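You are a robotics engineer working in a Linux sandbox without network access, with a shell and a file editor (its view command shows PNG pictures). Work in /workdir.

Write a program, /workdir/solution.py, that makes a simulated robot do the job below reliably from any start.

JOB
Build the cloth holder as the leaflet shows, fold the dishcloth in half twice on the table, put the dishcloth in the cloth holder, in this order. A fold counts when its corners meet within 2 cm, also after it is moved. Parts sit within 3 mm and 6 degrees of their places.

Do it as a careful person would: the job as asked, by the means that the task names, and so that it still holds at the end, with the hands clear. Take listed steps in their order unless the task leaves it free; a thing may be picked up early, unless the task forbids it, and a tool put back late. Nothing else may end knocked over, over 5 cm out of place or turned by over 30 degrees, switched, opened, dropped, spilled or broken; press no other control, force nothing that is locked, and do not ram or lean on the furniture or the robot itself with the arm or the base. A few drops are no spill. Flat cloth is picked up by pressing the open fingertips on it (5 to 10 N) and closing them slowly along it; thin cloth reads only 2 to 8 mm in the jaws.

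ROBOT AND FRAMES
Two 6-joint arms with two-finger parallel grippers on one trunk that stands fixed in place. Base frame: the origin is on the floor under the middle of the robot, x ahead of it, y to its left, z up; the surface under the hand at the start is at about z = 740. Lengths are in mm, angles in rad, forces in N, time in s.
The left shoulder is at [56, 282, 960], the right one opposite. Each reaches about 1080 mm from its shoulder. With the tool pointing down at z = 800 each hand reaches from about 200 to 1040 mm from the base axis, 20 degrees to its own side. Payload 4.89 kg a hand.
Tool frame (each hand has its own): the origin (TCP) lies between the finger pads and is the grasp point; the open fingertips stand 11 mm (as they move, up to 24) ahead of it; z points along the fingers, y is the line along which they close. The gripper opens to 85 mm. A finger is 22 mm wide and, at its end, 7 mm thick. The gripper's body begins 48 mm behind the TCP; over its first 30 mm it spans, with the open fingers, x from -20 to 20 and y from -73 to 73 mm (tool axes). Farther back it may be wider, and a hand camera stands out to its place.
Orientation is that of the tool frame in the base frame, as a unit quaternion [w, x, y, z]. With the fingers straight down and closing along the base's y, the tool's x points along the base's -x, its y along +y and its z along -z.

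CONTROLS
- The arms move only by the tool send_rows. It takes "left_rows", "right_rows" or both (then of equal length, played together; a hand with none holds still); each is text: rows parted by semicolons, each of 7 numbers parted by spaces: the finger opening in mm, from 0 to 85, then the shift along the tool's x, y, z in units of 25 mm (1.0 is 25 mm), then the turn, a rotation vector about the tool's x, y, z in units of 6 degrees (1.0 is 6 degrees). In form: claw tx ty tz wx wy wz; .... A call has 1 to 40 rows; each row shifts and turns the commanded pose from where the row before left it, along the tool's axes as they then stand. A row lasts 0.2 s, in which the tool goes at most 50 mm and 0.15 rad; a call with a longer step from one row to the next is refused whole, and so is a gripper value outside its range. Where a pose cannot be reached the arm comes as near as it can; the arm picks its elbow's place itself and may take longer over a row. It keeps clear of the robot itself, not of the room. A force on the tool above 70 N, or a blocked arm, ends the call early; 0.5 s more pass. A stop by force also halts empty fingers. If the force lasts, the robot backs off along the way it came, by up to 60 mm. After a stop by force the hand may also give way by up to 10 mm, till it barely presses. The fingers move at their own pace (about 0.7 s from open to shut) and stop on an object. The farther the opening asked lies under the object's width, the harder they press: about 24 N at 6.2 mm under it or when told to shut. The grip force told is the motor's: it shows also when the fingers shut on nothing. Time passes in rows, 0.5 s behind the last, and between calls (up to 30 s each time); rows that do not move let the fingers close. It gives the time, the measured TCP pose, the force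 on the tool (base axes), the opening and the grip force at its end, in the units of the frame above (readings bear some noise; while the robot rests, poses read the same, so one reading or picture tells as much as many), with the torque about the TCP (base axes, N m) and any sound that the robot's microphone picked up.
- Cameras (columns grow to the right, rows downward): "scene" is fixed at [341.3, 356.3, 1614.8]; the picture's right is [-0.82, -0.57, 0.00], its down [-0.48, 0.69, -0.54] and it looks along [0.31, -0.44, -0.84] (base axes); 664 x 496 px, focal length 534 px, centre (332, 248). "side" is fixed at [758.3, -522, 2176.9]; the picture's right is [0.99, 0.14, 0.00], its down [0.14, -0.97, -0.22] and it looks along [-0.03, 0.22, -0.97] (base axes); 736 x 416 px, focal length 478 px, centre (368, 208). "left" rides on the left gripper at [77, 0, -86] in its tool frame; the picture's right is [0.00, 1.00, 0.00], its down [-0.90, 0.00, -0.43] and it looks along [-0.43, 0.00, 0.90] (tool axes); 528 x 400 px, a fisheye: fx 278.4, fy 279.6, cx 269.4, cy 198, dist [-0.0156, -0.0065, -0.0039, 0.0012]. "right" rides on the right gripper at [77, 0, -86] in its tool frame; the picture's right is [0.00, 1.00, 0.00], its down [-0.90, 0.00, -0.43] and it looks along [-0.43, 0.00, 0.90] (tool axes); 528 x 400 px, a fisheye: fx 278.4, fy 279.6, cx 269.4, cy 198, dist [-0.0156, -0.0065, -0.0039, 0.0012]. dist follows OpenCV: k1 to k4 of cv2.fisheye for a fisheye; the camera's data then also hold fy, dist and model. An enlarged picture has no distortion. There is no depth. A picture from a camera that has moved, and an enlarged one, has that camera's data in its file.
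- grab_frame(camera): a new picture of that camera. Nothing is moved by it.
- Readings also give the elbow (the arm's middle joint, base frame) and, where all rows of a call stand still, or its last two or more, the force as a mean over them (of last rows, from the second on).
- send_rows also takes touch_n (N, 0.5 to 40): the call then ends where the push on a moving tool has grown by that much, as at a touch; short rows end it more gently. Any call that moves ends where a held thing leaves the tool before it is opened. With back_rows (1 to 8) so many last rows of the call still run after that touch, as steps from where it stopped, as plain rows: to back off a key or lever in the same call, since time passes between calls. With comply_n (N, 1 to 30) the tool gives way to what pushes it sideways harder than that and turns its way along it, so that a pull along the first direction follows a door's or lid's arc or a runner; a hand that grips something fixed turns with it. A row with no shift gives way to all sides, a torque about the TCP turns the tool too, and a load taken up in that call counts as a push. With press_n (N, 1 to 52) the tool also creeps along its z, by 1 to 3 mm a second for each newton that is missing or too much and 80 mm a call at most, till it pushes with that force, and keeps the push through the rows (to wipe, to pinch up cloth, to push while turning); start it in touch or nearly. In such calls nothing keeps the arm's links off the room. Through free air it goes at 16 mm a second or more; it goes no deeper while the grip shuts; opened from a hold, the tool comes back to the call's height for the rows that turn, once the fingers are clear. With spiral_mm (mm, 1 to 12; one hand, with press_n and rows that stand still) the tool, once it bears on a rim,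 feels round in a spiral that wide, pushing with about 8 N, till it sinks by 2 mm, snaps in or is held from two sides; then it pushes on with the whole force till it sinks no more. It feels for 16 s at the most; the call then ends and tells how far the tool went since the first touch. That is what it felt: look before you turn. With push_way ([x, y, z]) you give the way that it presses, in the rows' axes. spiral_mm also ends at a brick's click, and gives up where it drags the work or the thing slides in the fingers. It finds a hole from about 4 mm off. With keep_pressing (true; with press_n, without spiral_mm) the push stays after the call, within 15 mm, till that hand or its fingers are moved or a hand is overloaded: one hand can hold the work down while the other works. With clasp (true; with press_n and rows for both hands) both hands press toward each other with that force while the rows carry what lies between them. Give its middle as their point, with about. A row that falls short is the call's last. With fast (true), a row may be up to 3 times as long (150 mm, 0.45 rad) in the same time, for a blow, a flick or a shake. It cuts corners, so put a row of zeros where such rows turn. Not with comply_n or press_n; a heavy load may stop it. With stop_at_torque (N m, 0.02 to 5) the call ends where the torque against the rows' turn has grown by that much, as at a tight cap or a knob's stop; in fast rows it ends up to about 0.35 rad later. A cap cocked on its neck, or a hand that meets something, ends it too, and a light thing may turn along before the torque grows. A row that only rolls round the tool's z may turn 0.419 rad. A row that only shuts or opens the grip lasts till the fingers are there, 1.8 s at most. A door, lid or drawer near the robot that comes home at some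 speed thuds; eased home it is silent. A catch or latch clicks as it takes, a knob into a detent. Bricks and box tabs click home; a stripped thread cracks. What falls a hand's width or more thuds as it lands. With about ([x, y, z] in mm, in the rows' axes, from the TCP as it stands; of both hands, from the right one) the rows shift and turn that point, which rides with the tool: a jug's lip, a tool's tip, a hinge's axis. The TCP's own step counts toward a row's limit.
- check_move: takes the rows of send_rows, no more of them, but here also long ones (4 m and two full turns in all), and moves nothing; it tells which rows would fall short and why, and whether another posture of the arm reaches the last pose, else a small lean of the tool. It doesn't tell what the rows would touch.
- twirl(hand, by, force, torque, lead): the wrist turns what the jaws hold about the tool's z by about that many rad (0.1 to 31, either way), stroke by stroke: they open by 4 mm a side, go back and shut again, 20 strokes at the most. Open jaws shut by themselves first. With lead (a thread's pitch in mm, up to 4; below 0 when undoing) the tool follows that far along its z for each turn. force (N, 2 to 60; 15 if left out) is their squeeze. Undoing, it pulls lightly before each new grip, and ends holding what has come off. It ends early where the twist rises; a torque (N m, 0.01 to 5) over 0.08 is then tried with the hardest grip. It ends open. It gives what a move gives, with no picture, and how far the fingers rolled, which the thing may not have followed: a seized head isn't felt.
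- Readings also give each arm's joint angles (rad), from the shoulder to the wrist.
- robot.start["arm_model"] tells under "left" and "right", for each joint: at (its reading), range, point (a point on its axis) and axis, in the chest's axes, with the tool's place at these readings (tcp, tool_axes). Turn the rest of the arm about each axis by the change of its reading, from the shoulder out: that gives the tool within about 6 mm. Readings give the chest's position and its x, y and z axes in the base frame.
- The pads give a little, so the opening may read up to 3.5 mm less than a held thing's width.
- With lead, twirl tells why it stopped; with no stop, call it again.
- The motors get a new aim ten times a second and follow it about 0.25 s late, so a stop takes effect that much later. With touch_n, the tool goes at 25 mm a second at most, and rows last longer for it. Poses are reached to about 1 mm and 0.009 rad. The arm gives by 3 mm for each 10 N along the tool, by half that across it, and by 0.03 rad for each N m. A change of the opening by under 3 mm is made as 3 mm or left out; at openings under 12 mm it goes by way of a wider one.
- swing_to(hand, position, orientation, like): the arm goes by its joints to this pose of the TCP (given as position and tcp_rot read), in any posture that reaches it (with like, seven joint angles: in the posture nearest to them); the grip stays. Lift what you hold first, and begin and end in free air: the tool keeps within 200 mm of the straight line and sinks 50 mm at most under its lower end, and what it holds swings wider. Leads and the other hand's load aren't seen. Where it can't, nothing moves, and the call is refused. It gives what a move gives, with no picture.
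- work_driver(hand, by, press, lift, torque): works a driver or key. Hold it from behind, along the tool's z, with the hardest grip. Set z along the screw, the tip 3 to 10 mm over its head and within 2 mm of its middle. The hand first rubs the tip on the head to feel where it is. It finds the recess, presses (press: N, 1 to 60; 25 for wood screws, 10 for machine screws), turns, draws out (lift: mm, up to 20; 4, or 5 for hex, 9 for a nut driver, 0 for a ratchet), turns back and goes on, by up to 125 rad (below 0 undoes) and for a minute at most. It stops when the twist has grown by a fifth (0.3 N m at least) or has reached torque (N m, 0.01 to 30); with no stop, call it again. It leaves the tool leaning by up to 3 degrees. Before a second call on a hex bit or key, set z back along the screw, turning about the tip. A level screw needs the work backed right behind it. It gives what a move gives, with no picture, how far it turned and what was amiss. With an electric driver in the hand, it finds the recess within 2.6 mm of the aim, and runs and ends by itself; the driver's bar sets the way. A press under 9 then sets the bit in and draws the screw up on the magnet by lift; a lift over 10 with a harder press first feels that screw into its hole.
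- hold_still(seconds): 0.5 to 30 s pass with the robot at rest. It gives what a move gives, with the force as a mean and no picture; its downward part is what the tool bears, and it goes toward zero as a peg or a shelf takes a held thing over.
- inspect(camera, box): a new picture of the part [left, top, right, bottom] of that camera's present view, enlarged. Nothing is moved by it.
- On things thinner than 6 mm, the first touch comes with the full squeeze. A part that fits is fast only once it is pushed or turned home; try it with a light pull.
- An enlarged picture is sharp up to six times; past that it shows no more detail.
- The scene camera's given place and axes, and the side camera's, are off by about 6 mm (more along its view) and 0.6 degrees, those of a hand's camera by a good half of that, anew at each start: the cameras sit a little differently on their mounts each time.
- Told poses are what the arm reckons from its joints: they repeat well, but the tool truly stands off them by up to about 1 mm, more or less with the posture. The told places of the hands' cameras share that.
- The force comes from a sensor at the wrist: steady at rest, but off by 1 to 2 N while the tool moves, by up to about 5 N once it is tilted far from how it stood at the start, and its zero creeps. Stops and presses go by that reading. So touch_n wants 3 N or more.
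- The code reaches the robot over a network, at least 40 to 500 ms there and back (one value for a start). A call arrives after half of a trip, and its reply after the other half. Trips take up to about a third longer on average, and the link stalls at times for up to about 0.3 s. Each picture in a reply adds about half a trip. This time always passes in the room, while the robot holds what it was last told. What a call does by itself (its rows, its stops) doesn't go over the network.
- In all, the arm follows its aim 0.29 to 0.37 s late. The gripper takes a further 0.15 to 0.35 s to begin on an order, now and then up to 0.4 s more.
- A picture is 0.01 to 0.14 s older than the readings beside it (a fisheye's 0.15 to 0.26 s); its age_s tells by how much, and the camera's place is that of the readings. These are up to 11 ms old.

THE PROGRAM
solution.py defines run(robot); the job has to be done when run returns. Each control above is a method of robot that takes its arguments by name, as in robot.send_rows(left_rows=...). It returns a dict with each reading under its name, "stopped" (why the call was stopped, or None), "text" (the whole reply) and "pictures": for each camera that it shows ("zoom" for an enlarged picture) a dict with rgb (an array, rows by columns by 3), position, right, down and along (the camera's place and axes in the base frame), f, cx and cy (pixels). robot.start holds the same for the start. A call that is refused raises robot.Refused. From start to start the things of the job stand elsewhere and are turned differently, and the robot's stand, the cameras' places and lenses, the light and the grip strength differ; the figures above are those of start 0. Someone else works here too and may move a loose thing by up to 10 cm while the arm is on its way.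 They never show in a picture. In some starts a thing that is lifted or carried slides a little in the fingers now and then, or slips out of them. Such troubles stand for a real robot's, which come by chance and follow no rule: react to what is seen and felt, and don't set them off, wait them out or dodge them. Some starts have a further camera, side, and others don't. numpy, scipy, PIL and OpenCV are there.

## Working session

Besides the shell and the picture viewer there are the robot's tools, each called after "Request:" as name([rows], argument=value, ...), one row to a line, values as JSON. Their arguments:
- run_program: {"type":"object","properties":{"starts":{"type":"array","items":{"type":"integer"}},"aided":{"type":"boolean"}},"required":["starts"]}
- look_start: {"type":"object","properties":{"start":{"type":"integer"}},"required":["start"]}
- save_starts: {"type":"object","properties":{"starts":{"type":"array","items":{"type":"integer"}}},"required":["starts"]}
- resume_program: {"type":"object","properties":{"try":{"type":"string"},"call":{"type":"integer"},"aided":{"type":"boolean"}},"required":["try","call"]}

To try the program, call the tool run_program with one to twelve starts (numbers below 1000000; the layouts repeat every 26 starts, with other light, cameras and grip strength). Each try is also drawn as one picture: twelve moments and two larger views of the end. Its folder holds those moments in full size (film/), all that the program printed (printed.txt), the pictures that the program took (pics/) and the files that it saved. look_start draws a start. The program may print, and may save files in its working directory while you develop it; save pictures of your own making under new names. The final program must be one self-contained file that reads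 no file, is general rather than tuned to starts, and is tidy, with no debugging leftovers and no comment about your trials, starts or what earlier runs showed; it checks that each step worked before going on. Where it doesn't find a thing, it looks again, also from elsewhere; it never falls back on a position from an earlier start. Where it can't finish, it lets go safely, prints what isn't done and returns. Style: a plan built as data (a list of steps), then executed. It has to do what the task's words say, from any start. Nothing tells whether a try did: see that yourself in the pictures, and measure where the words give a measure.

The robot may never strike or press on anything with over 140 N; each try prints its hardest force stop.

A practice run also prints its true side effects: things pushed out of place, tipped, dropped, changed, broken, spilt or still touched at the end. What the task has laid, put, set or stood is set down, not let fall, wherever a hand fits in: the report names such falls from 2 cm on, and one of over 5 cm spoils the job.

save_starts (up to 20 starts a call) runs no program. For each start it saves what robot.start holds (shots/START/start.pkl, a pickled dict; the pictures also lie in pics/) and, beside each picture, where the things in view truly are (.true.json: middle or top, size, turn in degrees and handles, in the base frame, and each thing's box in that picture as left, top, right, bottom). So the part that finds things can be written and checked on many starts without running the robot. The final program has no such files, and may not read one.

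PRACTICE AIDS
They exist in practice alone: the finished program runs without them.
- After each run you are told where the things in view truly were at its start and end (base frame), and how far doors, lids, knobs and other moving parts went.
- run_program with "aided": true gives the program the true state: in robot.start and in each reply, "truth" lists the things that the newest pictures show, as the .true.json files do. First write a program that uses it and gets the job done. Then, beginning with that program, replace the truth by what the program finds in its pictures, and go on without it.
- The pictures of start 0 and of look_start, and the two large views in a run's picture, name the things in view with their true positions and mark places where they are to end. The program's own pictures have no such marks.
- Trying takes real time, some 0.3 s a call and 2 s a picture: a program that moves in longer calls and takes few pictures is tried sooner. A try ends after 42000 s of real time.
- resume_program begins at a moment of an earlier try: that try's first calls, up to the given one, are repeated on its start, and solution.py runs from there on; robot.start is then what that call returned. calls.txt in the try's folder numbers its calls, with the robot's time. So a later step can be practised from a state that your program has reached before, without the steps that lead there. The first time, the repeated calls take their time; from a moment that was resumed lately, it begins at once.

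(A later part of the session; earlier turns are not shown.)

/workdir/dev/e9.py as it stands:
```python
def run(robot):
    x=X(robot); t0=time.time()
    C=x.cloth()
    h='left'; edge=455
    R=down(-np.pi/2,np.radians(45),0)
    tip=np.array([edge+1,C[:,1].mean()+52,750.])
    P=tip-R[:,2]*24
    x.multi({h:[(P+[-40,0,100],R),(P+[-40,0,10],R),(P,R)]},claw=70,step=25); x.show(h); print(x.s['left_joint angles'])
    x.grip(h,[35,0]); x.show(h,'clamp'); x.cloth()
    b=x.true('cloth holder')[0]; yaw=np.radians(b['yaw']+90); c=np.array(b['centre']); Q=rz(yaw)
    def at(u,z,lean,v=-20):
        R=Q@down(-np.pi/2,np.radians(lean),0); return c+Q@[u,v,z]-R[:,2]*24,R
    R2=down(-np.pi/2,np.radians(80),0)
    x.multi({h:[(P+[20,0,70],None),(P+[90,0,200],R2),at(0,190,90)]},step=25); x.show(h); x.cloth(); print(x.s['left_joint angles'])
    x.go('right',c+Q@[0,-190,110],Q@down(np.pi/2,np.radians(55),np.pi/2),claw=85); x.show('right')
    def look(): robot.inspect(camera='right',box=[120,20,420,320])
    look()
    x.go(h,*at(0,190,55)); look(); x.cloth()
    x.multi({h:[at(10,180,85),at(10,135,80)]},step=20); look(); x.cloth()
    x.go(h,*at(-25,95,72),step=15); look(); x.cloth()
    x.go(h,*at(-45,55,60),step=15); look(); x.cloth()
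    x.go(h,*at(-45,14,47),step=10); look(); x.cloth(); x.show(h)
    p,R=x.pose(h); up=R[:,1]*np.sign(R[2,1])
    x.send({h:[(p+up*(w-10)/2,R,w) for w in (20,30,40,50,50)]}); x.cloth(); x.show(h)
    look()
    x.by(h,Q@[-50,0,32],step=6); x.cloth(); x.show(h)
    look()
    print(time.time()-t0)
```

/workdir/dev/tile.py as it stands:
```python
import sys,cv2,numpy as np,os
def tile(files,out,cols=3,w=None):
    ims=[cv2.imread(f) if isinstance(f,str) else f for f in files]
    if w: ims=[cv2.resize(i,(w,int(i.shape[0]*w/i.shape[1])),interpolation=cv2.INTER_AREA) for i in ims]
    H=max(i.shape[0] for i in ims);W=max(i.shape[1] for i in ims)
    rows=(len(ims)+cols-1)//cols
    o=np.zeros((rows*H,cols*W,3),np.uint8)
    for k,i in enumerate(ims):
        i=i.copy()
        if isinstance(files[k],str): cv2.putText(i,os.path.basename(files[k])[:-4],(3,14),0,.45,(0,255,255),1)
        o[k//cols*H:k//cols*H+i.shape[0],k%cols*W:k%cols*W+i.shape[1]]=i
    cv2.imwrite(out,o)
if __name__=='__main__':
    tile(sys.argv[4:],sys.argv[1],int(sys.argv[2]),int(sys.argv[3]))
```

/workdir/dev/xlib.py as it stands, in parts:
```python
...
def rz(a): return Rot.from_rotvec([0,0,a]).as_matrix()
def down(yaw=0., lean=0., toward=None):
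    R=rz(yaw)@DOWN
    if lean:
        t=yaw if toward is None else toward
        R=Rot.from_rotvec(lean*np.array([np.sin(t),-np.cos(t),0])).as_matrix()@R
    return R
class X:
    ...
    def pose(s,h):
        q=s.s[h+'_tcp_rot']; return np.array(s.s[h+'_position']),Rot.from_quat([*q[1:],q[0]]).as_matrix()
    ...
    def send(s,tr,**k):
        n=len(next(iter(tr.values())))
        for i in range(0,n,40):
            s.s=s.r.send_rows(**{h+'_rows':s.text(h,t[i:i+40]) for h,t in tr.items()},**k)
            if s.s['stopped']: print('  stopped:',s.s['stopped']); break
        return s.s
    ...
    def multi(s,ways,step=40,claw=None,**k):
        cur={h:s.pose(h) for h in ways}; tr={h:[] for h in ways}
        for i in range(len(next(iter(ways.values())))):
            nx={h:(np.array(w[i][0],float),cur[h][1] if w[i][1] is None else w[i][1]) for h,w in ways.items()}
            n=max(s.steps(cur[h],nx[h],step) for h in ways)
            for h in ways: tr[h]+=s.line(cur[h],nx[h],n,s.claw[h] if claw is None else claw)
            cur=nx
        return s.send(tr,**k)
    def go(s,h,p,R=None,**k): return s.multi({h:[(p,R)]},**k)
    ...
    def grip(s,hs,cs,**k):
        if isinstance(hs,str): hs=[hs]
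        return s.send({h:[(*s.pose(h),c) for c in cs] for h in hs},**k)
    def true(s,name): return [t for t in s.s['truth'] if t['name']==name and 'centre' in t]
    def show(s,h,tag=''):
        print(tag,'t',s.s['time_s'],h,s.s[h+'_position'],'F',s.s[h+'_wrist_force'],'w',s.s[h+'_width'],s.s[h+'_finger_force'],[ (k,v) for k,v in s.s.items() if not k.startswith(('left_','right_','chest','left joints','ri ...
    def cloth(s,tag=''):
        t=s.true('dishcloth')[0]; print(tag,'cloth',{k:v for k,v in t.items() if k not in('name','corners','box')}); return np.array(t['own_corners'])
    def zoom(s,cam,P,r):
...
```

View /workdir/view/a.png

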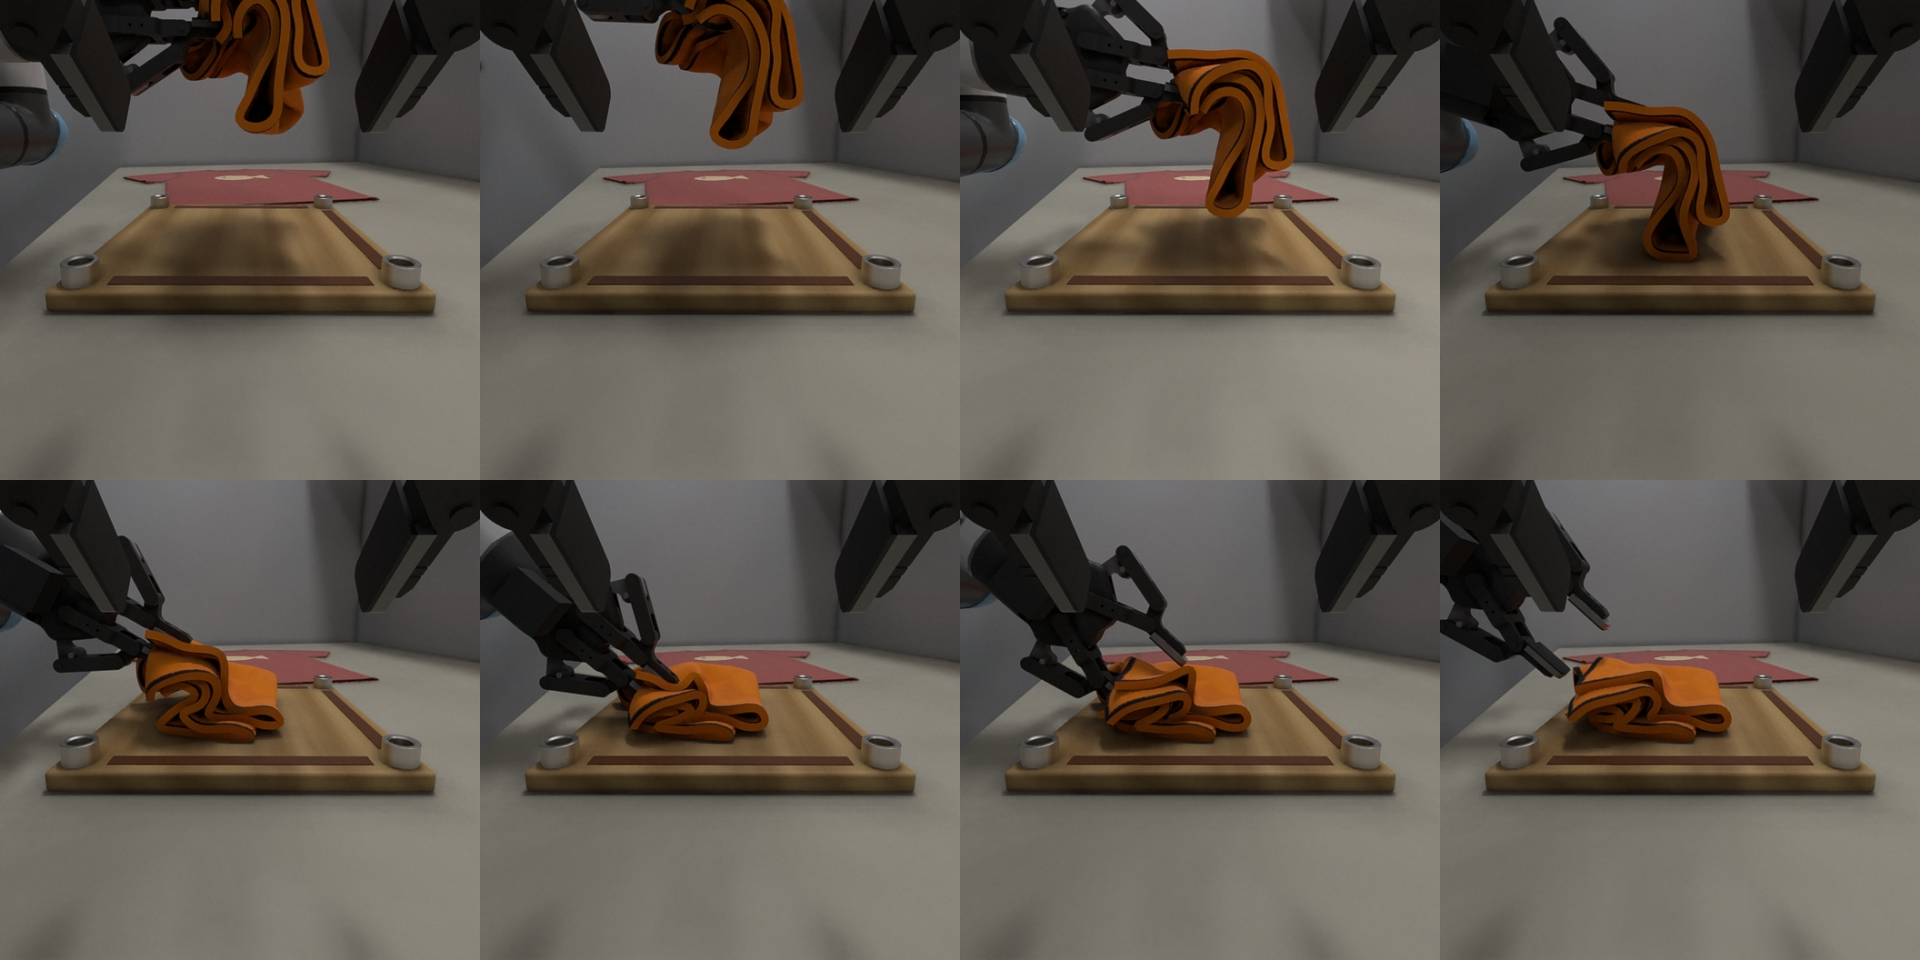

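```bash
cd /workdir
python3 - <<'E'
s=open('/workdir/dev/e9.py').read()
s=s.replace("(P+[90,0,200],R2),at(0,190,90)","(P+[90,0,200],None),at(100,190,45)")
a=s.index("    look()\n    x.go(h,*at(0,190,55"); b=s.index("    p,R=x.pose(h); up")
s=s[:a]+"""    x.go(h,*at(80,115,45),step=20); look(); x.cloth()
    x.go(h,*at(40,100,45),step=15); look(); x.cloth()
    x.go(h,*at(-15,65,45),step=15); look(); x.cloth()
    x.go(h,*at(-55,28,45),step=15); look(); x.cloth()
    x.go(h,*at(-58,15,45),step=10); look(); x.cloth(); x.show(h)
"""+s[b:]
open('/workdir/dev/e10.py','w').write(s)
E
cat dev/xlib.py dev/e10.py > solution.py
```

```text
(no output)
```

Request:
resume_program(try="011_start16", call=40, aided=true)

```text
start 16: the program ran to its end; ended at 111 s after 18 calls; force stops 0; side effects: none; picture: runs/015_start16/film.png
truly, at the start (base frame, mm): cloth holder middle [649.0, 183.0, 754.0], turned -103.0 degrees; corner post middle [555.0, -355.0, 784.0], turned -90.0 degrees; corner post middle [615.0, -355.0, 784.0], turned -90.0 degrees; corner post middle [675.0, -355.0, 784.0], turned -90.0 degrees; corner post middle [735.0, -355.0, 784.0], turned -90.0 degrees; holder rail middle [604.0, -611.0, 754.0], turned -11.0 degrees; holder rail middle [591.0, -457.0, 757.0], turned 89.0 degrees; holder rail middle [645.0, -415.0, 757.0], turned -90.0 degrees; dishcloth middle [656.0, -131.0, 743.0], its own corners [[501.0, 27.0, 743.0], [498.0, -275.0, 745.0], [802.0, -283.0, 743.0], [804.0, 19.0, 743.0]], 100% lying open; table top [845.0, -140.0, 740.0], turned 90.0 degrees; cloth holder top [649.0, 183.0, 754.0], turned -103.0 degrees; rail board middle [645.0, -440.0, 750.0], turned -90.0 degrees
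truly, at the end (base frame, mm): cloth holder middle [649.0, 183.0, 754.0], turned -103.0 degrees; corner post middle [555.0, -355.0, 784.0], turned -90.0 degrees; corner post middle [615.0, -355.0, 784.0], turned -90.0 degrees; corner post middle [675.0, -355.0, 784.0], turned -90.0 degrees; corner post middle [735.0, -355.0, 784.0], turned -90.0 degrees; holder rail middle [604.0, -611.0, 754.0], turned -11.0 degrees; holder rail middle [591.0, -457.0, 757.0], turned 89.0 degrees; holder rail middle [645.0, -415.0, 757.0], turned -90.0 degrees; dishcloth middle [625.0, 188.0, 768.0], its own corners [[547.0, 135.0, 775.0], [556.0, 132.0, 757.0], [534.0, 144.0, 757.0], [546.0, 118.0, 762.0]], 27% lying open; table top [845.0, -140.0, 740.0], turned 90.0 degrees; cloth holder top [649.0, 183.0, 754.0], turned -103.0 degrees; cloth holder leaflet middle [1001.0, -161.0, 873.0], turned -78.0 degrees; red t-shirt middle [745.0, 566.0, 742.0], its own corners (two of the hem, then the upper outer ends) [[578.0, 335.0, 742.0], [911.0, 335.0, 742.0], [997.0, 681.0, 743.0], [493.0, 681.0, 743.0]], the middle of its top edge [745.0, 769.0, 742.0], 100% lying open
 cloth {'centre': [491.0, -127.0, 752.0], 'top_z': 781.0, 'own_corners': [[427.0, -194.0, 758.0], [428.0, -198.0, 735.0], [411.0, -193.0, 736.0], [425.0, -210.0, 745.0]], 'lies_open': 0.28}
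 t 83.5 left [439.5, -146.8, 766.2] F [-1.8, -0.2, 1.2] w 70.0 0.4 []
[0.993, 0.855, 0.0, 1.808, 3.161, 2.201, -0.742]
clamp t 87.1 left [440.0, -146.5, 768.1] F [-1.8, -0.1, 4.4] w 12.4 36.6 []
 cloth {'centre': [487.0, -125.0, 754.0], 'top_z': 789.0, 'own_corners': [[444.0, -190.0, 789.0], [432.0, -189.0, 744.0], [424.0, -178.0, 746.0], [429.0, -204.0, 756.0]], 'lies_open': 0.25}
 t 92.8 left [724.3, 144.8, 960.6] F [-0.8, 0.4, 0.8] w 12.1 35.5 []
 cloth {'centre': [750.0, 157.0, 911.0], 'top_z': 981.0, 'own_corners': [[718.0, 101.0, 981.0], [716.0, 106.0, 922.0], [702.0, 116.0, 937.0], [705.0, 89.0, 944.0]], 'lies_open': 0.14}
[0.199, 0.461, 0.0, 1.904, 3.15, 1.553, -1.587]
 t 96.6 right [605.3, -2.0, 865.0] F [-2.2, -2.0, -0.9] w 85.2 0.2 []
 cloth {'centre': [734.0, 162.0, 837.0], 'top_z': 906.0, 'own_corners': [[700.0, 105.0, 906.0], [697.0, 110.0, 847.0], [684.0, 121.0, 863.0], [687.0, 93.0, 869.0]], 'lies_open': 0.16}
 cloth {'centre': [698.0, 170.0, 823.0], 'top_z': 892.0, 'own_corners': [[662.0, 115.0, 892.0], [659.0, 119.0, 833.0], [646.0, 130.0, 849.0], [648.0, 103.0, 855.0]], 'lies_open': 0.16}
 cloth {'centre': [656.0, 181.0, 796.0], 'top_z': 856.0, 'own_corners': [[606.0, 128.0, 856.0], [602.0, 135.0, 796.0], [590.0, 143.0, 812.0], [593.0, 116.0, 819.0]], 'lies_open': 0.22}
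 cloth {'centre': [627.0, 187.0, 774.0], 'top_z': 819.0, 'own_corners': [[568.0, 136.0, 819.0], [566.0, 142.0, 758.0], [552.0, 152.0, 775.0], [553.0, 125.0, 782.0]], 'lies_open': 0.24}
 cloth {'centre': [625.0, 188.0, 770.0], 'top_z': 807.0, 'own_corners': [[565.0, 137.0, 807.0], [564.0, 142.0, 757.0], [549.0, 153.0, 763.0], [550.0, 127.0, 771.0]], 'lies_open': 0.25}
 t 105.2 left [571.5, 180.5, 786.3] F [-0.8, 0.4, 1.9] w 12.1 35.2 []
 cloth {'centre': [627.0, 188.0, 771.0], 'top_z': 805.0, 'own_corners': [[556.0, 135.0, 796.0], [563.0, 141.0, 758.0], [548.0, 154.0, 766.0], [550.0, 129.0, 766.0]], 'lies_open': 0.24}
 t 107.3 left [585.5, 177.6, 800.6] F [-1.2, 0.4, 1.0] w 50.3 0.1 []
 cloth {'centre': [625.0, 188.0, 768.0], 'top_z': 792.0, 'own_corners': [[547.0, 135.0, 775.0], [556.0, 132.0, 757.0], [534.0, 144.0, 757.0], [546.0, 118.0, 762.0]], 'lies_open': 0.27}
 t 110.3 left [536.8, 188.7, 832.3] F [-1.4, 0.1, 0.7] w 50.3 0.0 []
149.94666862487793
```

```bash
cd /workdir; python3 - <<'E'
import sys,glob,cv2; sys.path.insert(0,'dev')
from tile import tile
tile([cv2.imread(f)[::-1,::-1][:400] for f in sorted(glob.glob('runs/015_start16/pics/*zoom.png'))[-7:]],'view/a.png',4,440)
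E
```

```text
(no output)
```

View /workdir/view/a.png

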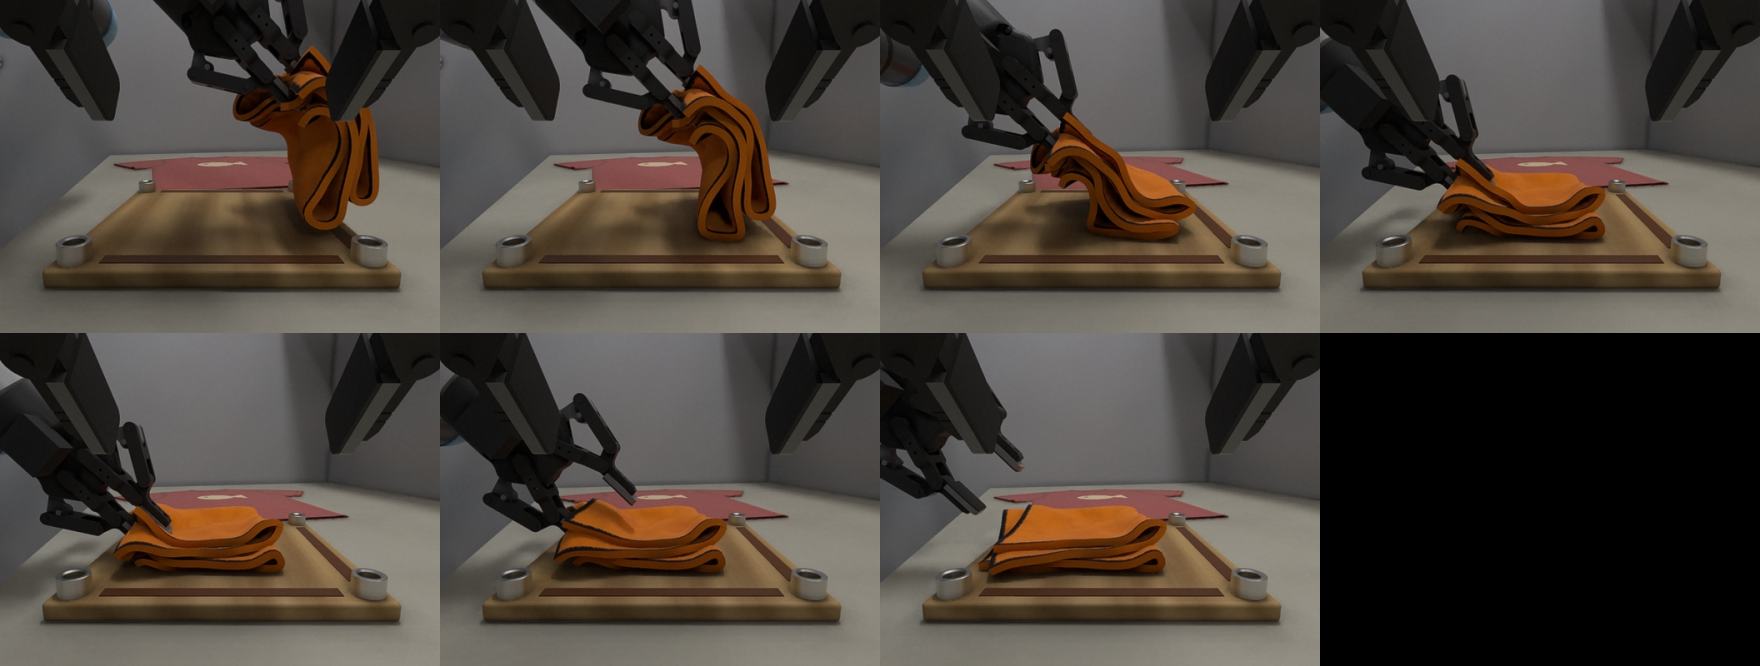

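```bash
cd /workdir
cat > dev/e11.py <<'E'
def fish(c,P):
    d=np.array(P)-c['position']; v=np.array([d@c['right'],d@c['down'],d@c['along']]); r=np.hypot(v[0],v[1]); t=np.arctan2(r,v[2]); k=c['dist']
    t=t*(1+k[0]*t**2+k[1]*t**4+k[2]*t**6+k[3]*t**8); return c['cx']+c['f']*t*v[0]/r,c['cy']+c['fy']*t*v[1]/r,c['f']/np.linalg.norm(d)
def run(robot):
    x=X(robot); t0=time.time(); log=[]
    c0=robot.start['pictures']['left']
    def shot(h,tag,P=None,r=40):
        if P is None: o=robot.grab_frame(camera=h); pic=o['pictures'][h]
        else:
            p,R=x.pose(h); c=dict(c0,position=p+R@[76.5,0,-86],right=R[:,1],down=R@[-.902,0,-.431],along=R@[-.431,0,.902])
            u,v,s=fish(c,P); q=s*r
            o=robot.inspect(camera=h,box=[int(max(0,u-q)),int(max(0,v-q)),int(min(528,u+q)),int(min(400,v+q))]); pic=o['pictures']['zoom']
        x.s['truth']=o['truth']
        log.append((tag,pic,x.pose(h),P,o['truth']))
    b=x.true('cloth holder')[0]; yaw=np.radians(b['yaw']+90); c=np.array(b['centre']); Q=rz(yaw)
    posts=sorted([np.array(t['centre']) for t in x.true('corner post')],key=lambda p:p[0])
    rails=sorted(x.true('holder rail'),key=lambda t:-t['centre'][1])
    def view(P,yaw,d,lean=-0.2):
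        R=down(yaw,lean); return P-R@(np.array([76.5,0,-86])+d*np.array([-np.sin(.2),0,np.cos(.2)])),R
    B=np.mean(posts,0)+[0,-110,-30]
    x.multi({'left':[view(c,0,380)],'right':[view(B,0,380)]}); shot('left','survey'); shot('right','survey'); shot('right','board',B,200)
    x.multi({'left':[view(c,1.0,280,0.1)],'right':[view(B,1.0,280,0.1)]}); shot('left','base',c,160); shot('right','board',B,160)
    x.multi({'left':[view(c,-1.0,280)],'right':[view(B,-1.0,280)]}); shot('left','base',c,160); shot('right','board',B,160)
    x.go('right',[520,-650,1000],down(0))
    h='left'
    S=[c+Q@[u,v,14] for u,v in((104,104),(-104,104),(104,-104),(-104,-104))]
    def near(name,P):
        t=min(x.true(name),key=lambda t:np.linalg.norm(t['centre']-P)); return np.array(t['centre'])-P,t['tilt'],t['yaw']
    for P,s in zip(posts,S):
        R=down(0)
        x.multi({h:[([*x.pose(h)[0][:2],900],None),([P[0],P[1],900],R),([P[0],P[1],860],R)]},claw=40)
        shot(h,'post',P,50)
        x.go(h,[P[0],P[1],794],step=20); x.grip(h,[0]); x.show(h,'grip')
        x.multi({h:[([P[0],P[1],890],R),([s[0],s[1],890],R),([s[0],s[1],835],R)]},step=35)
        shot(h,'over',s+[0,0,30],70); print('held',near('corner post',x.pose(h)[0]))
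        x.go(h,[s[0],s[1],816],step=10)
        x.go(h,[s[0],s[1],795],step=3,touch_n=5); x.show(h,'ins')
        if x.pose(h)[0][2]>800:
            x.grip(h,[0]*3,press_n=15,spiral_mm=4); x.show(h,'spiral')
        x.grip(h,[40]); print('placed',near('corner post',s))
    for t,(a,b) in zip(rails,((S[0],S[1]),(S[2],S[3]))):
        ang=(np.radians(t['yaw'])+np.pi)%np.pi-np.pi/2; R=down(ang); P=np.array(t['centre'])+R[:,0]*20
        x.multi({h:[([*x.pose(h)[0][:2],900],None),([P[0],P[1],900],R)]},claw=40)
        shot(h,'rail',np.array(t['centre']),130)
        x.go(h,[P[0],P[1],777],step=25); x.grip(h,[0]); x.show(h,'grip')
        R2=down(yaw); s=(a+b)/2+R2[:,0]*20
        x.multi({h:[([P[0],P[1],880],R),([s[0],s[1],880],R2),([s[0],s[1],860],R2)]},step=35)
        shot(h,'railover'); shot(h,'eye',b+[0,0,70],35); print('held',near('holder rail',x.pose(h)[0]))
        x.go(h,[s[0],s[1],815],step=3,touch_n=5); x.show(h,'ins')
        if x.pose(h)[0][2]>826:
            x.grip(h,[0]*3,press_n=15,spiral_mm=4); x.show(h,'spiral')
        x.grip(h,[40]); print('placed',near('holder rail',(a+b)/2))
    x.multi({h:[([*x.pose(h)[0][:2],900],None),view(c,0,320)]},claw=85); shot(h,'built',c,170)
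    pickle.dump(log,open('log.pkl','wb'))
    print(time.time()-t0)
E
sed -i "s/print('  stopped:',s.s\['stopped'\]); break/break/; s/\[ (k,v) for k,v in s.s.items() if not k.startswith(('left_'/[ (k,v) for k,v in s.s.items() if not k.startswith(('stopped in','left_'/" dev/xlib.py
cat dev/xlib.py dev/e11.py > solution.py
```

```text
(no output)
```

Request:
run_program(starts=[3,20,29,46], aided=true)

```text
start 3: the program ran to its end; ended at 159 s after 69 calls; force stops 0; side effects: none; picture: runs/016_start3/film.png
truly, at the start (base frame, mm): cloth holder middle [562.0, 319.0, 754.0], turned -105.0 degrees; corner post middle [482.0, -218.0, 784.0], turned -88.0 degrees; corner post middle [542.0, -216.0, 784.0], turned -88.0 degrees; corner post middle [602.0, -213.0, 784.0], turned -88.0 degrees; corner post middle [661.0, -211.0, 784.0], turned -88.0 degrees; holder rail middle [578.0, -384.0, 757.0], turned -88.0 degrees; holder rail middle [576.0, -329.0, 757.0], turned -88.0 degrees; holder rail middle [570.0, -259.0, 757.0], turned 86.0 degrees; dishcloth middle [606.0, 19.0, 743.0], its own corners [[451.0, 177.0, 743.0], [448.0, -125.0, 745.0], [752.0, -133.0, 743.0], [754.0, 169.0, 743.0]], 100% lying open; table top [795.0, 10.0, 740.0], turned 90.0 degrees; cloth holder top [562.0, 319.0, 754.0], turned -105.0 degrees; rail board middle [575.0, -299.0, 750.0], turned -88.0 degrees; cloth holder leaflet middle [923.0, 28.0, 873.0], turned -87.0 degrees
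truly, at the end (base frame, mm): cloth holder middle [562.0, 318.0, 754.0], turned -105.0 degrees; corner post middle [690.0, 392.0, 788.0], turned -88.0 degrees; corner post middle [489.0, 445.0, 788.0], turned -88.0 degrees; corner post middle [636.0, 191.0, 788.0], turned -87.0 degrees; corner post middle [435.0, 244.0, 788.0], turned -87.0 degrees; holder rail middle [578.0, -384.0, 757.0], turned -88.0 degrees; holder rail middle [536.0, 218.0, 801.0], turned -105.0 degrees; holder rail middle [589.0, 419.0, 801.0], turned 75.0 degrees; dishcloth middle [606.0, 19.0, 743.0], its own corners [[451.0, 177.0, 743.0], [448.0, -125.0, 745.0], [752.0, -133.0, 743.0], [754.0, 169.0, 743.0]], 100% lying open; table top [795.0, 10.0, 740.0], turned 90.0 degrees; cloth holder top [562.0, 318.0, 754.0], turned -105.0 degrees; rail board middle [575.0, -299.0, 750.0], turned -88.0 degrees; cloth holder leaflet middle [923.0, 28.0, 873.0], turned -87.0 degrees
grip t 24.4 left [481.8, -217.5, 793.8] F [-0.1, 0.4, 0.2] w 14.1 37.7 []
held (array([ -0.3,  -0.4, -10.2]), 1, -88.0)
ins t 35.5 left [689.2, 393.1, 797.8] F [0.0, 0.4, 0.5] w 14.1 37.5 []
placed (array([ 0.6,  0.5, 20. ]), 0, -88.0)
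grip t 46.9 left [541.8, -215.8, 793.6] F [0.0, 0.5, 0.6] w 14.1 37.8 []
held (array([ 0.6, -0.3, -9.8]), 0, -88.0)
ins t 56.9 left [487.8, 445.9, 809.1] F [-0.2, 0.6, -0.2] w 14.1 37.9 []
spiral t 65.4 left [488.7, 443.7, 797.7] F [0.1, 0.2, 0.1] w 14.1 38.1 [('the left tool went since the first touch', [0.5, -2.3, 0.0])]
placed (array([ 0.5, -1.4, 20. ]), 0, -88.0)
grip t 77.0 left [602.1, -212.2, 793.7] F [0.2, 0.5, 0.2] w 14.1 37.7 []
held (array([-0.6, -0.6, -9.6]), 1, -88.0)
ins t 85.4 left [636.4, 192.0, 809.5] F [1.1, 0.0, 0.6] w 14.1 38.1 []
spiral t 88.9 left [636.6, 191.5, 797.3] F [0.7, 0.1, 2.5] w 14.1 38.0 [('the left tool went since the first touch', [0.2, -0.4, -11.9])]
placed (array([ 0.5, -0.6, 20. ]), 0, -88.0)
grip t 99.3 left [661.4, -211.0, 794.2] F [0.1, 0.7, 0.6] w 14.1 37.5 []
held (array([  0.1,  -0.2, -10.4]), 1, -88.0)
ins t 109.4 left [434.7, 244.9, 797.9] F [0.5, 0.4, 0.5] w 14.1 37.7 []
placed (array([ 0.4, -1.5, 20. ]), 0, -88.0)
grip t 120.5 left [549.9, -257.8, 776.7] F [-0.3, 0.6, 0.4] w 14.1 37.6 []
held (array([ 20.5,  -4.8, -20.5]), 0, 75.0)
ins t 131.7 left [568.7, 424.5, 820.6] F [0.8, 0.0, 0.6] w 14.1 37.6 []
placed (array([ 0.1, -0.5, 33. ]), 0, 75.0)
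grip t 143.5 left [556.1, -330.1, 777.1] F [0.1, 0.6, 0.2] w 14.1 38.0 []
held (array([ 19.4,  -5.9, -19.9]), 0, -105.0)
ins t 153.9 left [516.0, 223.1, 820.8] F [-0.2, 0.3, 1.2] w 14.1 37.6 []
placed (array([ 0.9, -0.5, 33. ]), 0, -105.0)
157.41564226150513

start 20: the program crashed; ended at 150 s after 64 calls; force stops 0; side effects: none; picture: runs/016_start20/film.png
truly, at the start (base frame, mm): cloth holder middle [634.0, 328.0, 754.0], turned -85.0 degrees; corner post middle [496.0, -204.0, 784.0], turned -93.0 degrees; corner post middle [556.0, -207.0, 784.0], turned -93.0 degrees; corner post middle [616.0, -210.0, 784.0], turned -93.0 degrees; corner post middle [676.0, -212.0, 784.0], turned -93.0 degrees; holder rail middle [563.0, -402.0, 757.0], turned -89.0 degrees; holder rail middle [581.0, -323.0, 757.0], turned -93.0 degrees; holder rail middle [499.0, -269.0, 757.0], turned 94.0 degrees; dishcloth middle [606.0, 19.0, 743.0], its own corners [[451.0, 177.0, 743.0], [448.0, -125.0, 745.0], [752.0, -133.0, 743.0], [754.0, 169.0, 743.0]], 100% lying open; table top [795.0, 10.0, 740.0], turned 90.0 degrees; cloth holder top [634.0, 328.0, 754.0], turned -85.0 degrees; rail board middle [582.0, -293.0, 750.0], turned -93.0 degrees; red t-shirt middle [695.0, 716.0, 742.0], its own corners (two of the hem, then the upper outer ends) [[528.0, 485.0, 742.0], [861.0, 485.0, 742.0], [947.0, 831.0, 743.0], [443.0, 831.0, 743.0]], the middle of its top edge [695.0, 919.0, 742.0], 100% lying open; cloth holder leaflet middle [894.0, 41.0, 873.0], turned -94.0 degrees
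truly, at the end (base frame, mm): cloth holder middle [634.0, 328.0, 754.0], turned -85.0 degrees; corner post middle [728.0, 441.0, 788.0], turned -96.0 degrees; corner post middle [521.0, 422.0, 788.0], turned -97.0 degrees; corner post middle [746.0, 233.0, 788.0], turned -93.0 degrees; corner post middle [539.0, 215.0, 788.0], turned -93.0 degrees; holder rail middle [563.0, -402.0, 757.0], turned -89.0 degrees; holder rail middle [585.0, -318.0, 757.0], turned -92.0 degrees; holder rail middle [621.0, 432.0, 829.0], turned 95.0 degrees; dishcloth middle [606.0, 19.0, 743.0], its own corners [[451.0, 177.0, 743.0], [448.0, -125.0, 745.0], [752.0, -133.0, 743.0], [754.0, 169.0, 743.0]], 100% lying open; table top [795.0, 10.0, 740.0], turned 90.0 degrees; cloth holder top [634.0, 328.0, 754.0], turned -85.0 degrees; rail board middle [582.0, -293.0, 750.0], turned -93.0 degrees
grip t 24.4 left [496.1, -204.8, 794.8] F [-0.1, 0.1, 0.6] w 14.0 22.8 []
held (array([ -0.8,  -0.4, -10.3]), 1, -92.0)
ins t 35.2 left [728.8, 440.7, 798.7] F [0.5, 0.0, 1.4] w 14.0 22.9 []
placed (array([-0.5,  0.3, 20. ]), 0, -92.0)
grip t 46.5 left [555.8, -206.4, 793.5] F [0.2, -0.7, 0.7] w 14.0 22.7 []
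held (array([-0.1,  0.2, -9.4]), 0, -93.0)
ins t 57.4 left [521.7, 422.3, 797.4] F [0.2, 0.1, 0.7] w 14.0 22.5 []
placed (array([-0.3, -0.5, 20. ]), 0, -93.0)
grip t 68.3 left [616.4, -209.9, 793.5] F [0.0, -0.1, 0.7] w 14.0 22.5 []
held (array([-0.6,  0. , -9.5]), 0, -93.0)
ins t 78.1 left [747.4, 233.1, 797.6] F [0.4, 0.2, 1.2] w 14.0 22.9 []
placed (array([-0.7, -0.5, 20. ]), 0, -93.0)
grip t 88.4 left [675.5, -212.4, 793.4] F [-0.2, -0.3, 0.6] w 14.0 22.7 []
held (array([ 0.2,  0.6, -8.9]), 1, -93.0)
ins t 97.7 left [539.4, 215.0, 797.3] F [0.0, -0.1, 0.9] w 14.0 22.4 []
placed (array([-0.5, -0.3, 20. ]), 0, -93.0)
grip t 108.2 left [479.9, -271.2, 778.0] F [0.2, -0.2, 0.6] w 14.0 22.9 []
held (array([ 19. ,   2.5, -21.1]), 0, 95.0)
ins t 117.2 left [602.5, 429.8, 850.0] F [0.0, -0.2, 1.3] w 14.0 22.8 []
spiral t 134.8 left [603.9, 431.1, 850.3] F [0.2, -0.5, 7.3] w 14.0 22.7 [('the left tool went since the first touch', [0.8, 1.1, 0.0])]
placed (array([-3.9,  0.4, 61. ]), 0, 95.0)
grip t 147.4 left [562.6, -320.8, 787.5] F [-2.4, 6.6, 20.8] w 0.0 12.7 []
Traceback (most recent call last):
  File "solution.py", line 108, in run
    shot(h,'railover'); shot(h,'eye',b+[0,0,70],35); print('held',near('holder rail',x.pose(h)[0]))
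                        ~~~~^^^^^^^^^^^^^^^^^^^^^^^
  File "solution.py", line 72, in shot
    o=robot.inspect(camera=h,box=[int(max(0,u-q)),int(max(0,v-q)),int(min(528,u+q)),int(min(400,v+q))]); pic=o['pictures']['zoom']
Refused: 609 is not a number from 0 to 528

start 29: the program crashed; ended at 107 s after 56 calls; force stops 0; side effects: none; picture: runs/016_start29/film.png
truly, at the start (base frame, mm): cloth holder middle [562.0, 319.0, 754.0], turned -105.0 degrees; corner post middle [482.0, -218.0, 784.0], turned -88.0 degrees; corner post middle [542.0, -216.0, 784.0], turned -88.0 degrees; corner post middle [602.0, -213.0, 784.0], turned -88.0 degrees; corner post middle [661.0, -211.0, 784.0], turned -88.0 degrees; holder rail middle [578.0, -384.0, 757.0], turned -88.0 degrees; holder rail middle [576.0, -329.0, 757.0], turned -88.0 degrees; holder rail middle [570.0, -259.0, 757.0], turned 86.0 degrees; dishcloth middle [606.0, 19.0, 743.0], its own corners [[451.0, 177.0, 743.0], [448.0, -125.0, 745.0], [752.0, -133.0, 743.0], [754.0, 169.0, 743.0]], 100% lying open; table top [795.0, 10.0, 740.0], turned 90.0 degrees; cloth holder top [562.0, 319.0, 754.0], turned -105.0 degrees; rail board middle [575.0, -299.0, 750.0], turned -88.0 degrees; cloth holder leaflet middle [923.0, 28.0, 873.0], turned -87.0 degrees
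truly, at the end (base frame, mm): cloth holder middle [563.0, 319.0, 754.0], turned -105.0 degrees; corner post middle [690.0, 394.0, 788.0], turned -80.0 degrees; corner post middle [488.0, 446.0, 788.0], turned -88.0 degrees; corner post middle [637.0, 192.0, 788.0], turned -87.0 degrees; corner post middle [435.0, 245.0, 788.0], turned -88.0 degrees; holder rail middle [578.0, -384.0, 757.0], turned -88.0 degrees; holder rail middle [576.0, -329.0, 757.0], turned -88.0 degrees; holder rail middle [569.0, -259.0, 757.0], turned 86.0 degrees; dishcloth middle [606.0, 19.0, 743.0], its own corners [[451.0, 177.0, 743.0], [448.0, -125.0, 745.0], [752.0, -133.0, 743.0], [754.0, 169.0, 743.0]], 100% lying open; table top [795.0, 10.0, 740.0], turned 90.0 degrees; cloth holder top [563.0, 319.0, 754.0], turned -105.0 degrees; rail board middle [575.0, -299.0, 750.0], turned -88.0 degrees; cloth holder leaflet middle [923.0, 28.0, 873.0], turned -87.0 degrees
grip t 21.1 left [481.8, -217.6, 793.7] F [0.0, -0.4, 0.3] w 14.1 32.5 []
held (array([ 0.3, -0.2, -9.3]), 0, -81.0)
ins t 30.6 left [689.7, 392.8, 797.8] F [-0.3, -0.2, 0.7] w 13.7 32.6 []
placed (array([ 0.6,  0.5, 20. ]), 0, -81.0)
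grip t 40.4 left [541.9, -215.4, 793.9] F [-0.2, 0.0, 0.3] w 14.1 31.8 []
held (array([ -0.1,   0.3, -10.3]), 0, -88.0)
ins t 48.9 left [489.1, 446.1, 809.8] F [-0.4, -0.5, -0.1] w 14.1 32.7 []
spiral t 51.7 left [488.6, 446.3, 797.6] F [0.3, -0.6, 0.8] w 14.1 32.7 [('the left tool went since the first touch', [0.0, 0.4, -11.8])]
placed (array([-0.5, -0.4, 20. ]), 0, -88.0)
grip t 61.4 left [601.8, -212.2, 793.6] F [-0.2, -0.2, 0.3] w 14.1 32.4 []
held (array([ 0.5, -0.6, -9.7]), 1, -88.0)
ins t 68.7 left [636.2, 191.8, 809.0] F [0.3, -0.1, -0.6] w 14.1 33.1 []
spiral t 77.8 left [638.0, 192.7, 797.6] F [-0.3, -0.2, 0.8] w 14.1 33.3 [('the left tool went since the first touch', [1.6, 1.0, -0.2])]
placed (array([ 1.5,  0.4, 20. ]), 0, -87.0)
grip t 86.5 left [661.0, -210.1, 794.2] F [-0.3, -0.9, 0.3] w 14.1 33.2 []
held (array([  0.8,  -0.2, -10.5]), 1, -88.0)
ins t 95.2 left [434.9, 245.2, 798.5] F [-0.1, -0.6, 0.3] w 14.1 32.7 []
placed (array([ 0.4, -0.5, 20. ]), 0, -88.0)
grip t 104.6 left [550.7, -257.5, 777.3] F [0.1, 0.1, 0.2] w 14.1 32.0 []
Traceback (most recent call last):
  File "solution.py", line 108, in run
    shot(h,'railover'); shot(h,'eye',b+[0,0,70],35); print('held',near('holder rail',x.pose(h)[0]))
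                        ~~~~^^^^^^^^^^^^^^^^^^^^^^^
  File "solution.py", line 72, in shot
    o=robot.inspect(camera=h,box=[int(max(0,u-q)),int(max(0,v-q)),int(min(528,u+q)),int(min(400,v+q))]); pic=o['pictures']['zoom']
Refused: 619 is not a number from 0 to 528

start 46: the program ran to its end; ended at 154 s after 68 calls; force stops 0; side effects: none; picture: runs/016_start46/film.png
truly, at the start (base frame, mm): cloth holder middle [634.0, 328.0, 754.0], turned -85.0 degrees; corner post middle [496.0, -204.0, 784.0], turned -93.0 degrees; corner post middle [556.0, -207.0, 784.0], turned -93.0 degrees; corner post middle [616.0, -210.0, 784.0], turned -93.0 degrees; corner post middle [676.0, -212.0, 784.0], turned -93.0 degrees; holder rail middle [563.0, -402.0, 757.0], turned -89.0 degrees; holder rail middle [581.0, -323.0, 757.0], turned -93.0 degrees; holder rail middle [499.0, -269.0, 757.0], turned 94.0 degrees; dishcloth middle [606.0, 19.0, 743.0], its own corners [[451.0, 177.0, 743.0], [448.0, -125.0, 745.0], [752.0, -133.0, 743.0], [754.0, 169.0, 743.0]], 100% lying open; table top [795.0, 10.0, 740.0], turned 90.0 degrees; cloth holder top [634.0, 328.0, 754.0], turned -85.0 degrees; rail board middle [582.0, -293.0, 750.0], turned -93.0 degrees; cloth holder leaflet middle [894.0, 41.0, 873.0], turned -94.0 degrees; red t-shirt middle [695.0, 716.0, 742.0], its own corners (two of the hem, then the upper outer ends) [[528.0, 485.0, 742.0], [861.0, 485.0, 742.0], [947.0, 831.0, 743.0], [443.0, 831.0, 743.0]], the middle of its top edge [695.0, 919.0, 742.0], 100% lying open
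truly, at the end (base frame, mm): cloth holder middle [634.0, 327.0, 754.0], turned -85.0 degrees; corner post middle [729.0, 440.0, 788.0], turned -93.0 degrees; corner post middle [522.0, 422.0, 788.0], turned -97.0 degrees; corner post middle [747.0, 233.0, 788.0], turned -94.0 degrees; corner post middle [539.0, 215.0, 788.0], turned -92.0 degrees; holder rail middle [563.0, -402.0, 757.0], turned -89.0 degrees; holder rail middle [580.0, -311.0, 757.0], turned -91.0 degrees; holder rail middle [626.0, 431.0, 801.0], turned 95.0 degrees; dishcloth middle [606.0, 19.0, 743.0], its own corners [[451.0, 177.0, 743.0], [448.0, -125.0, 745.0], [752.0, -133.0, 743.0], [754.0, 169.0, 743.0]], 100% lying open; table top [795.0, 10.0, 740.0], turned 90.0 degrees; cloth holder top [634.0, 327.0, 754.0], turned -85.0 degrees; cloth holder leaflet middle [894.0, 41.0, 873.0], turned -94.0 degrees; rail board middle [582.0, -293.0, 750.0], turned -93.0 degrees; red t-shirt middle [695.0, 716.0, 742.0], its own corners (two of the hem, then the upper outer ends) [[528.0, 485.0, 742.0], [861.0, 485.0, 742.0], [947.0, 831.0, 743.0], [443.0, 831.0, 743.0]], the middle of its top edge [695.0, 919.0, 742.0], 100% lying open
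grip t 23.8 left [496.3, -204.3, 793.7] F [0.5, -0.3, 0.3] w 14.0 35.5 []
held (array([-0.4,  0. , -9.4]), 0, -93.0)
ins t 34.5 left [728.9, 440.1, 797.6] F [0.4, -0.3, 0.9] w 14.0 35.9 []
placed (array([-0.5, -0.7, 20. ]), 0, -93.0)
grip t 45.7 left [556.3, -207.2, 794.1] F [-0.3, 0.1, 1.1] w 14.0 36.3 []
held (array([-1. , -0.2, -9.9]), 1, -93.0)
ins t 55.6 left [521.7, 422.2, 809.3] F [0.9, -0.5, 0.3] w 14.0 35.6 []
spiral t 66.0 left [524.5, 422.3, 797.4] F [-1.1, -0.4, 0.7] w 14.0 35.8 [('the left tool went since the first touch', [2.7, 0.3, -0.6])]
placed (array([ 0.7, -0.5, 20. ]), 1, -97.0)
grip t 77.1 left [616.4, -209.3, 793.2] F [-0.6, -0.7, 0.5] w 14.0 36.0 []
held (array([-0.1, -0.1, -9.5]), 1, -93.0)
ins t 87.0 left [746.6, 232.8, 798.0] F [0.5, -0.9, 0.4] w 14.0 35.2 []
placed (array([ 0.3, -0.5, 20. ]), 0, -94.0)
grip t 97.4 left [677.2, -212.0, 794.3] F [-0.3, -0.1, 0.5] w 14.0 36.4 []
held (array([-1.1, -0.3, -9.9]), 1, -92.0)
ins t 106.7 left [540.2, 214.8, 798.4] F [0.5, -0.1, 0.3] w 14.0 35.6 []
placed (array([-0.5, -0.3, 20. ]), 0, -92.0)
grip t 117.3 left [479.6, -270.5, 776.8] F [-0.6, -0.1, 0.9] w 14.0 35.6 []
held (array([ 19.8,   1.4, -22.6]), 2, 95.0)
ins t 128.4 left [605.2, 429.5, 825.1] F [0.0, -0.1, -0.6] w 14.0 35.9 []
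placed (array([ 1.1, -0.6, 33. ]), 0, 95.0)
grip t 139.9 left [562.0, -320.6, 787.8] F [-2.8, 7.4, 20.6] w 0.0 20.5 []
held (array([  2.9, 209.1, -46.2]), 0, 95.0)
ins t 149.3 left [622.8, 222.4, 815.0] F [-0.1, -0.2, 0.4] w 0.0 20.5 []
placed (array([-17.1, 206.6,  33. ]), 0, 95.0)
146.55563521385193
```

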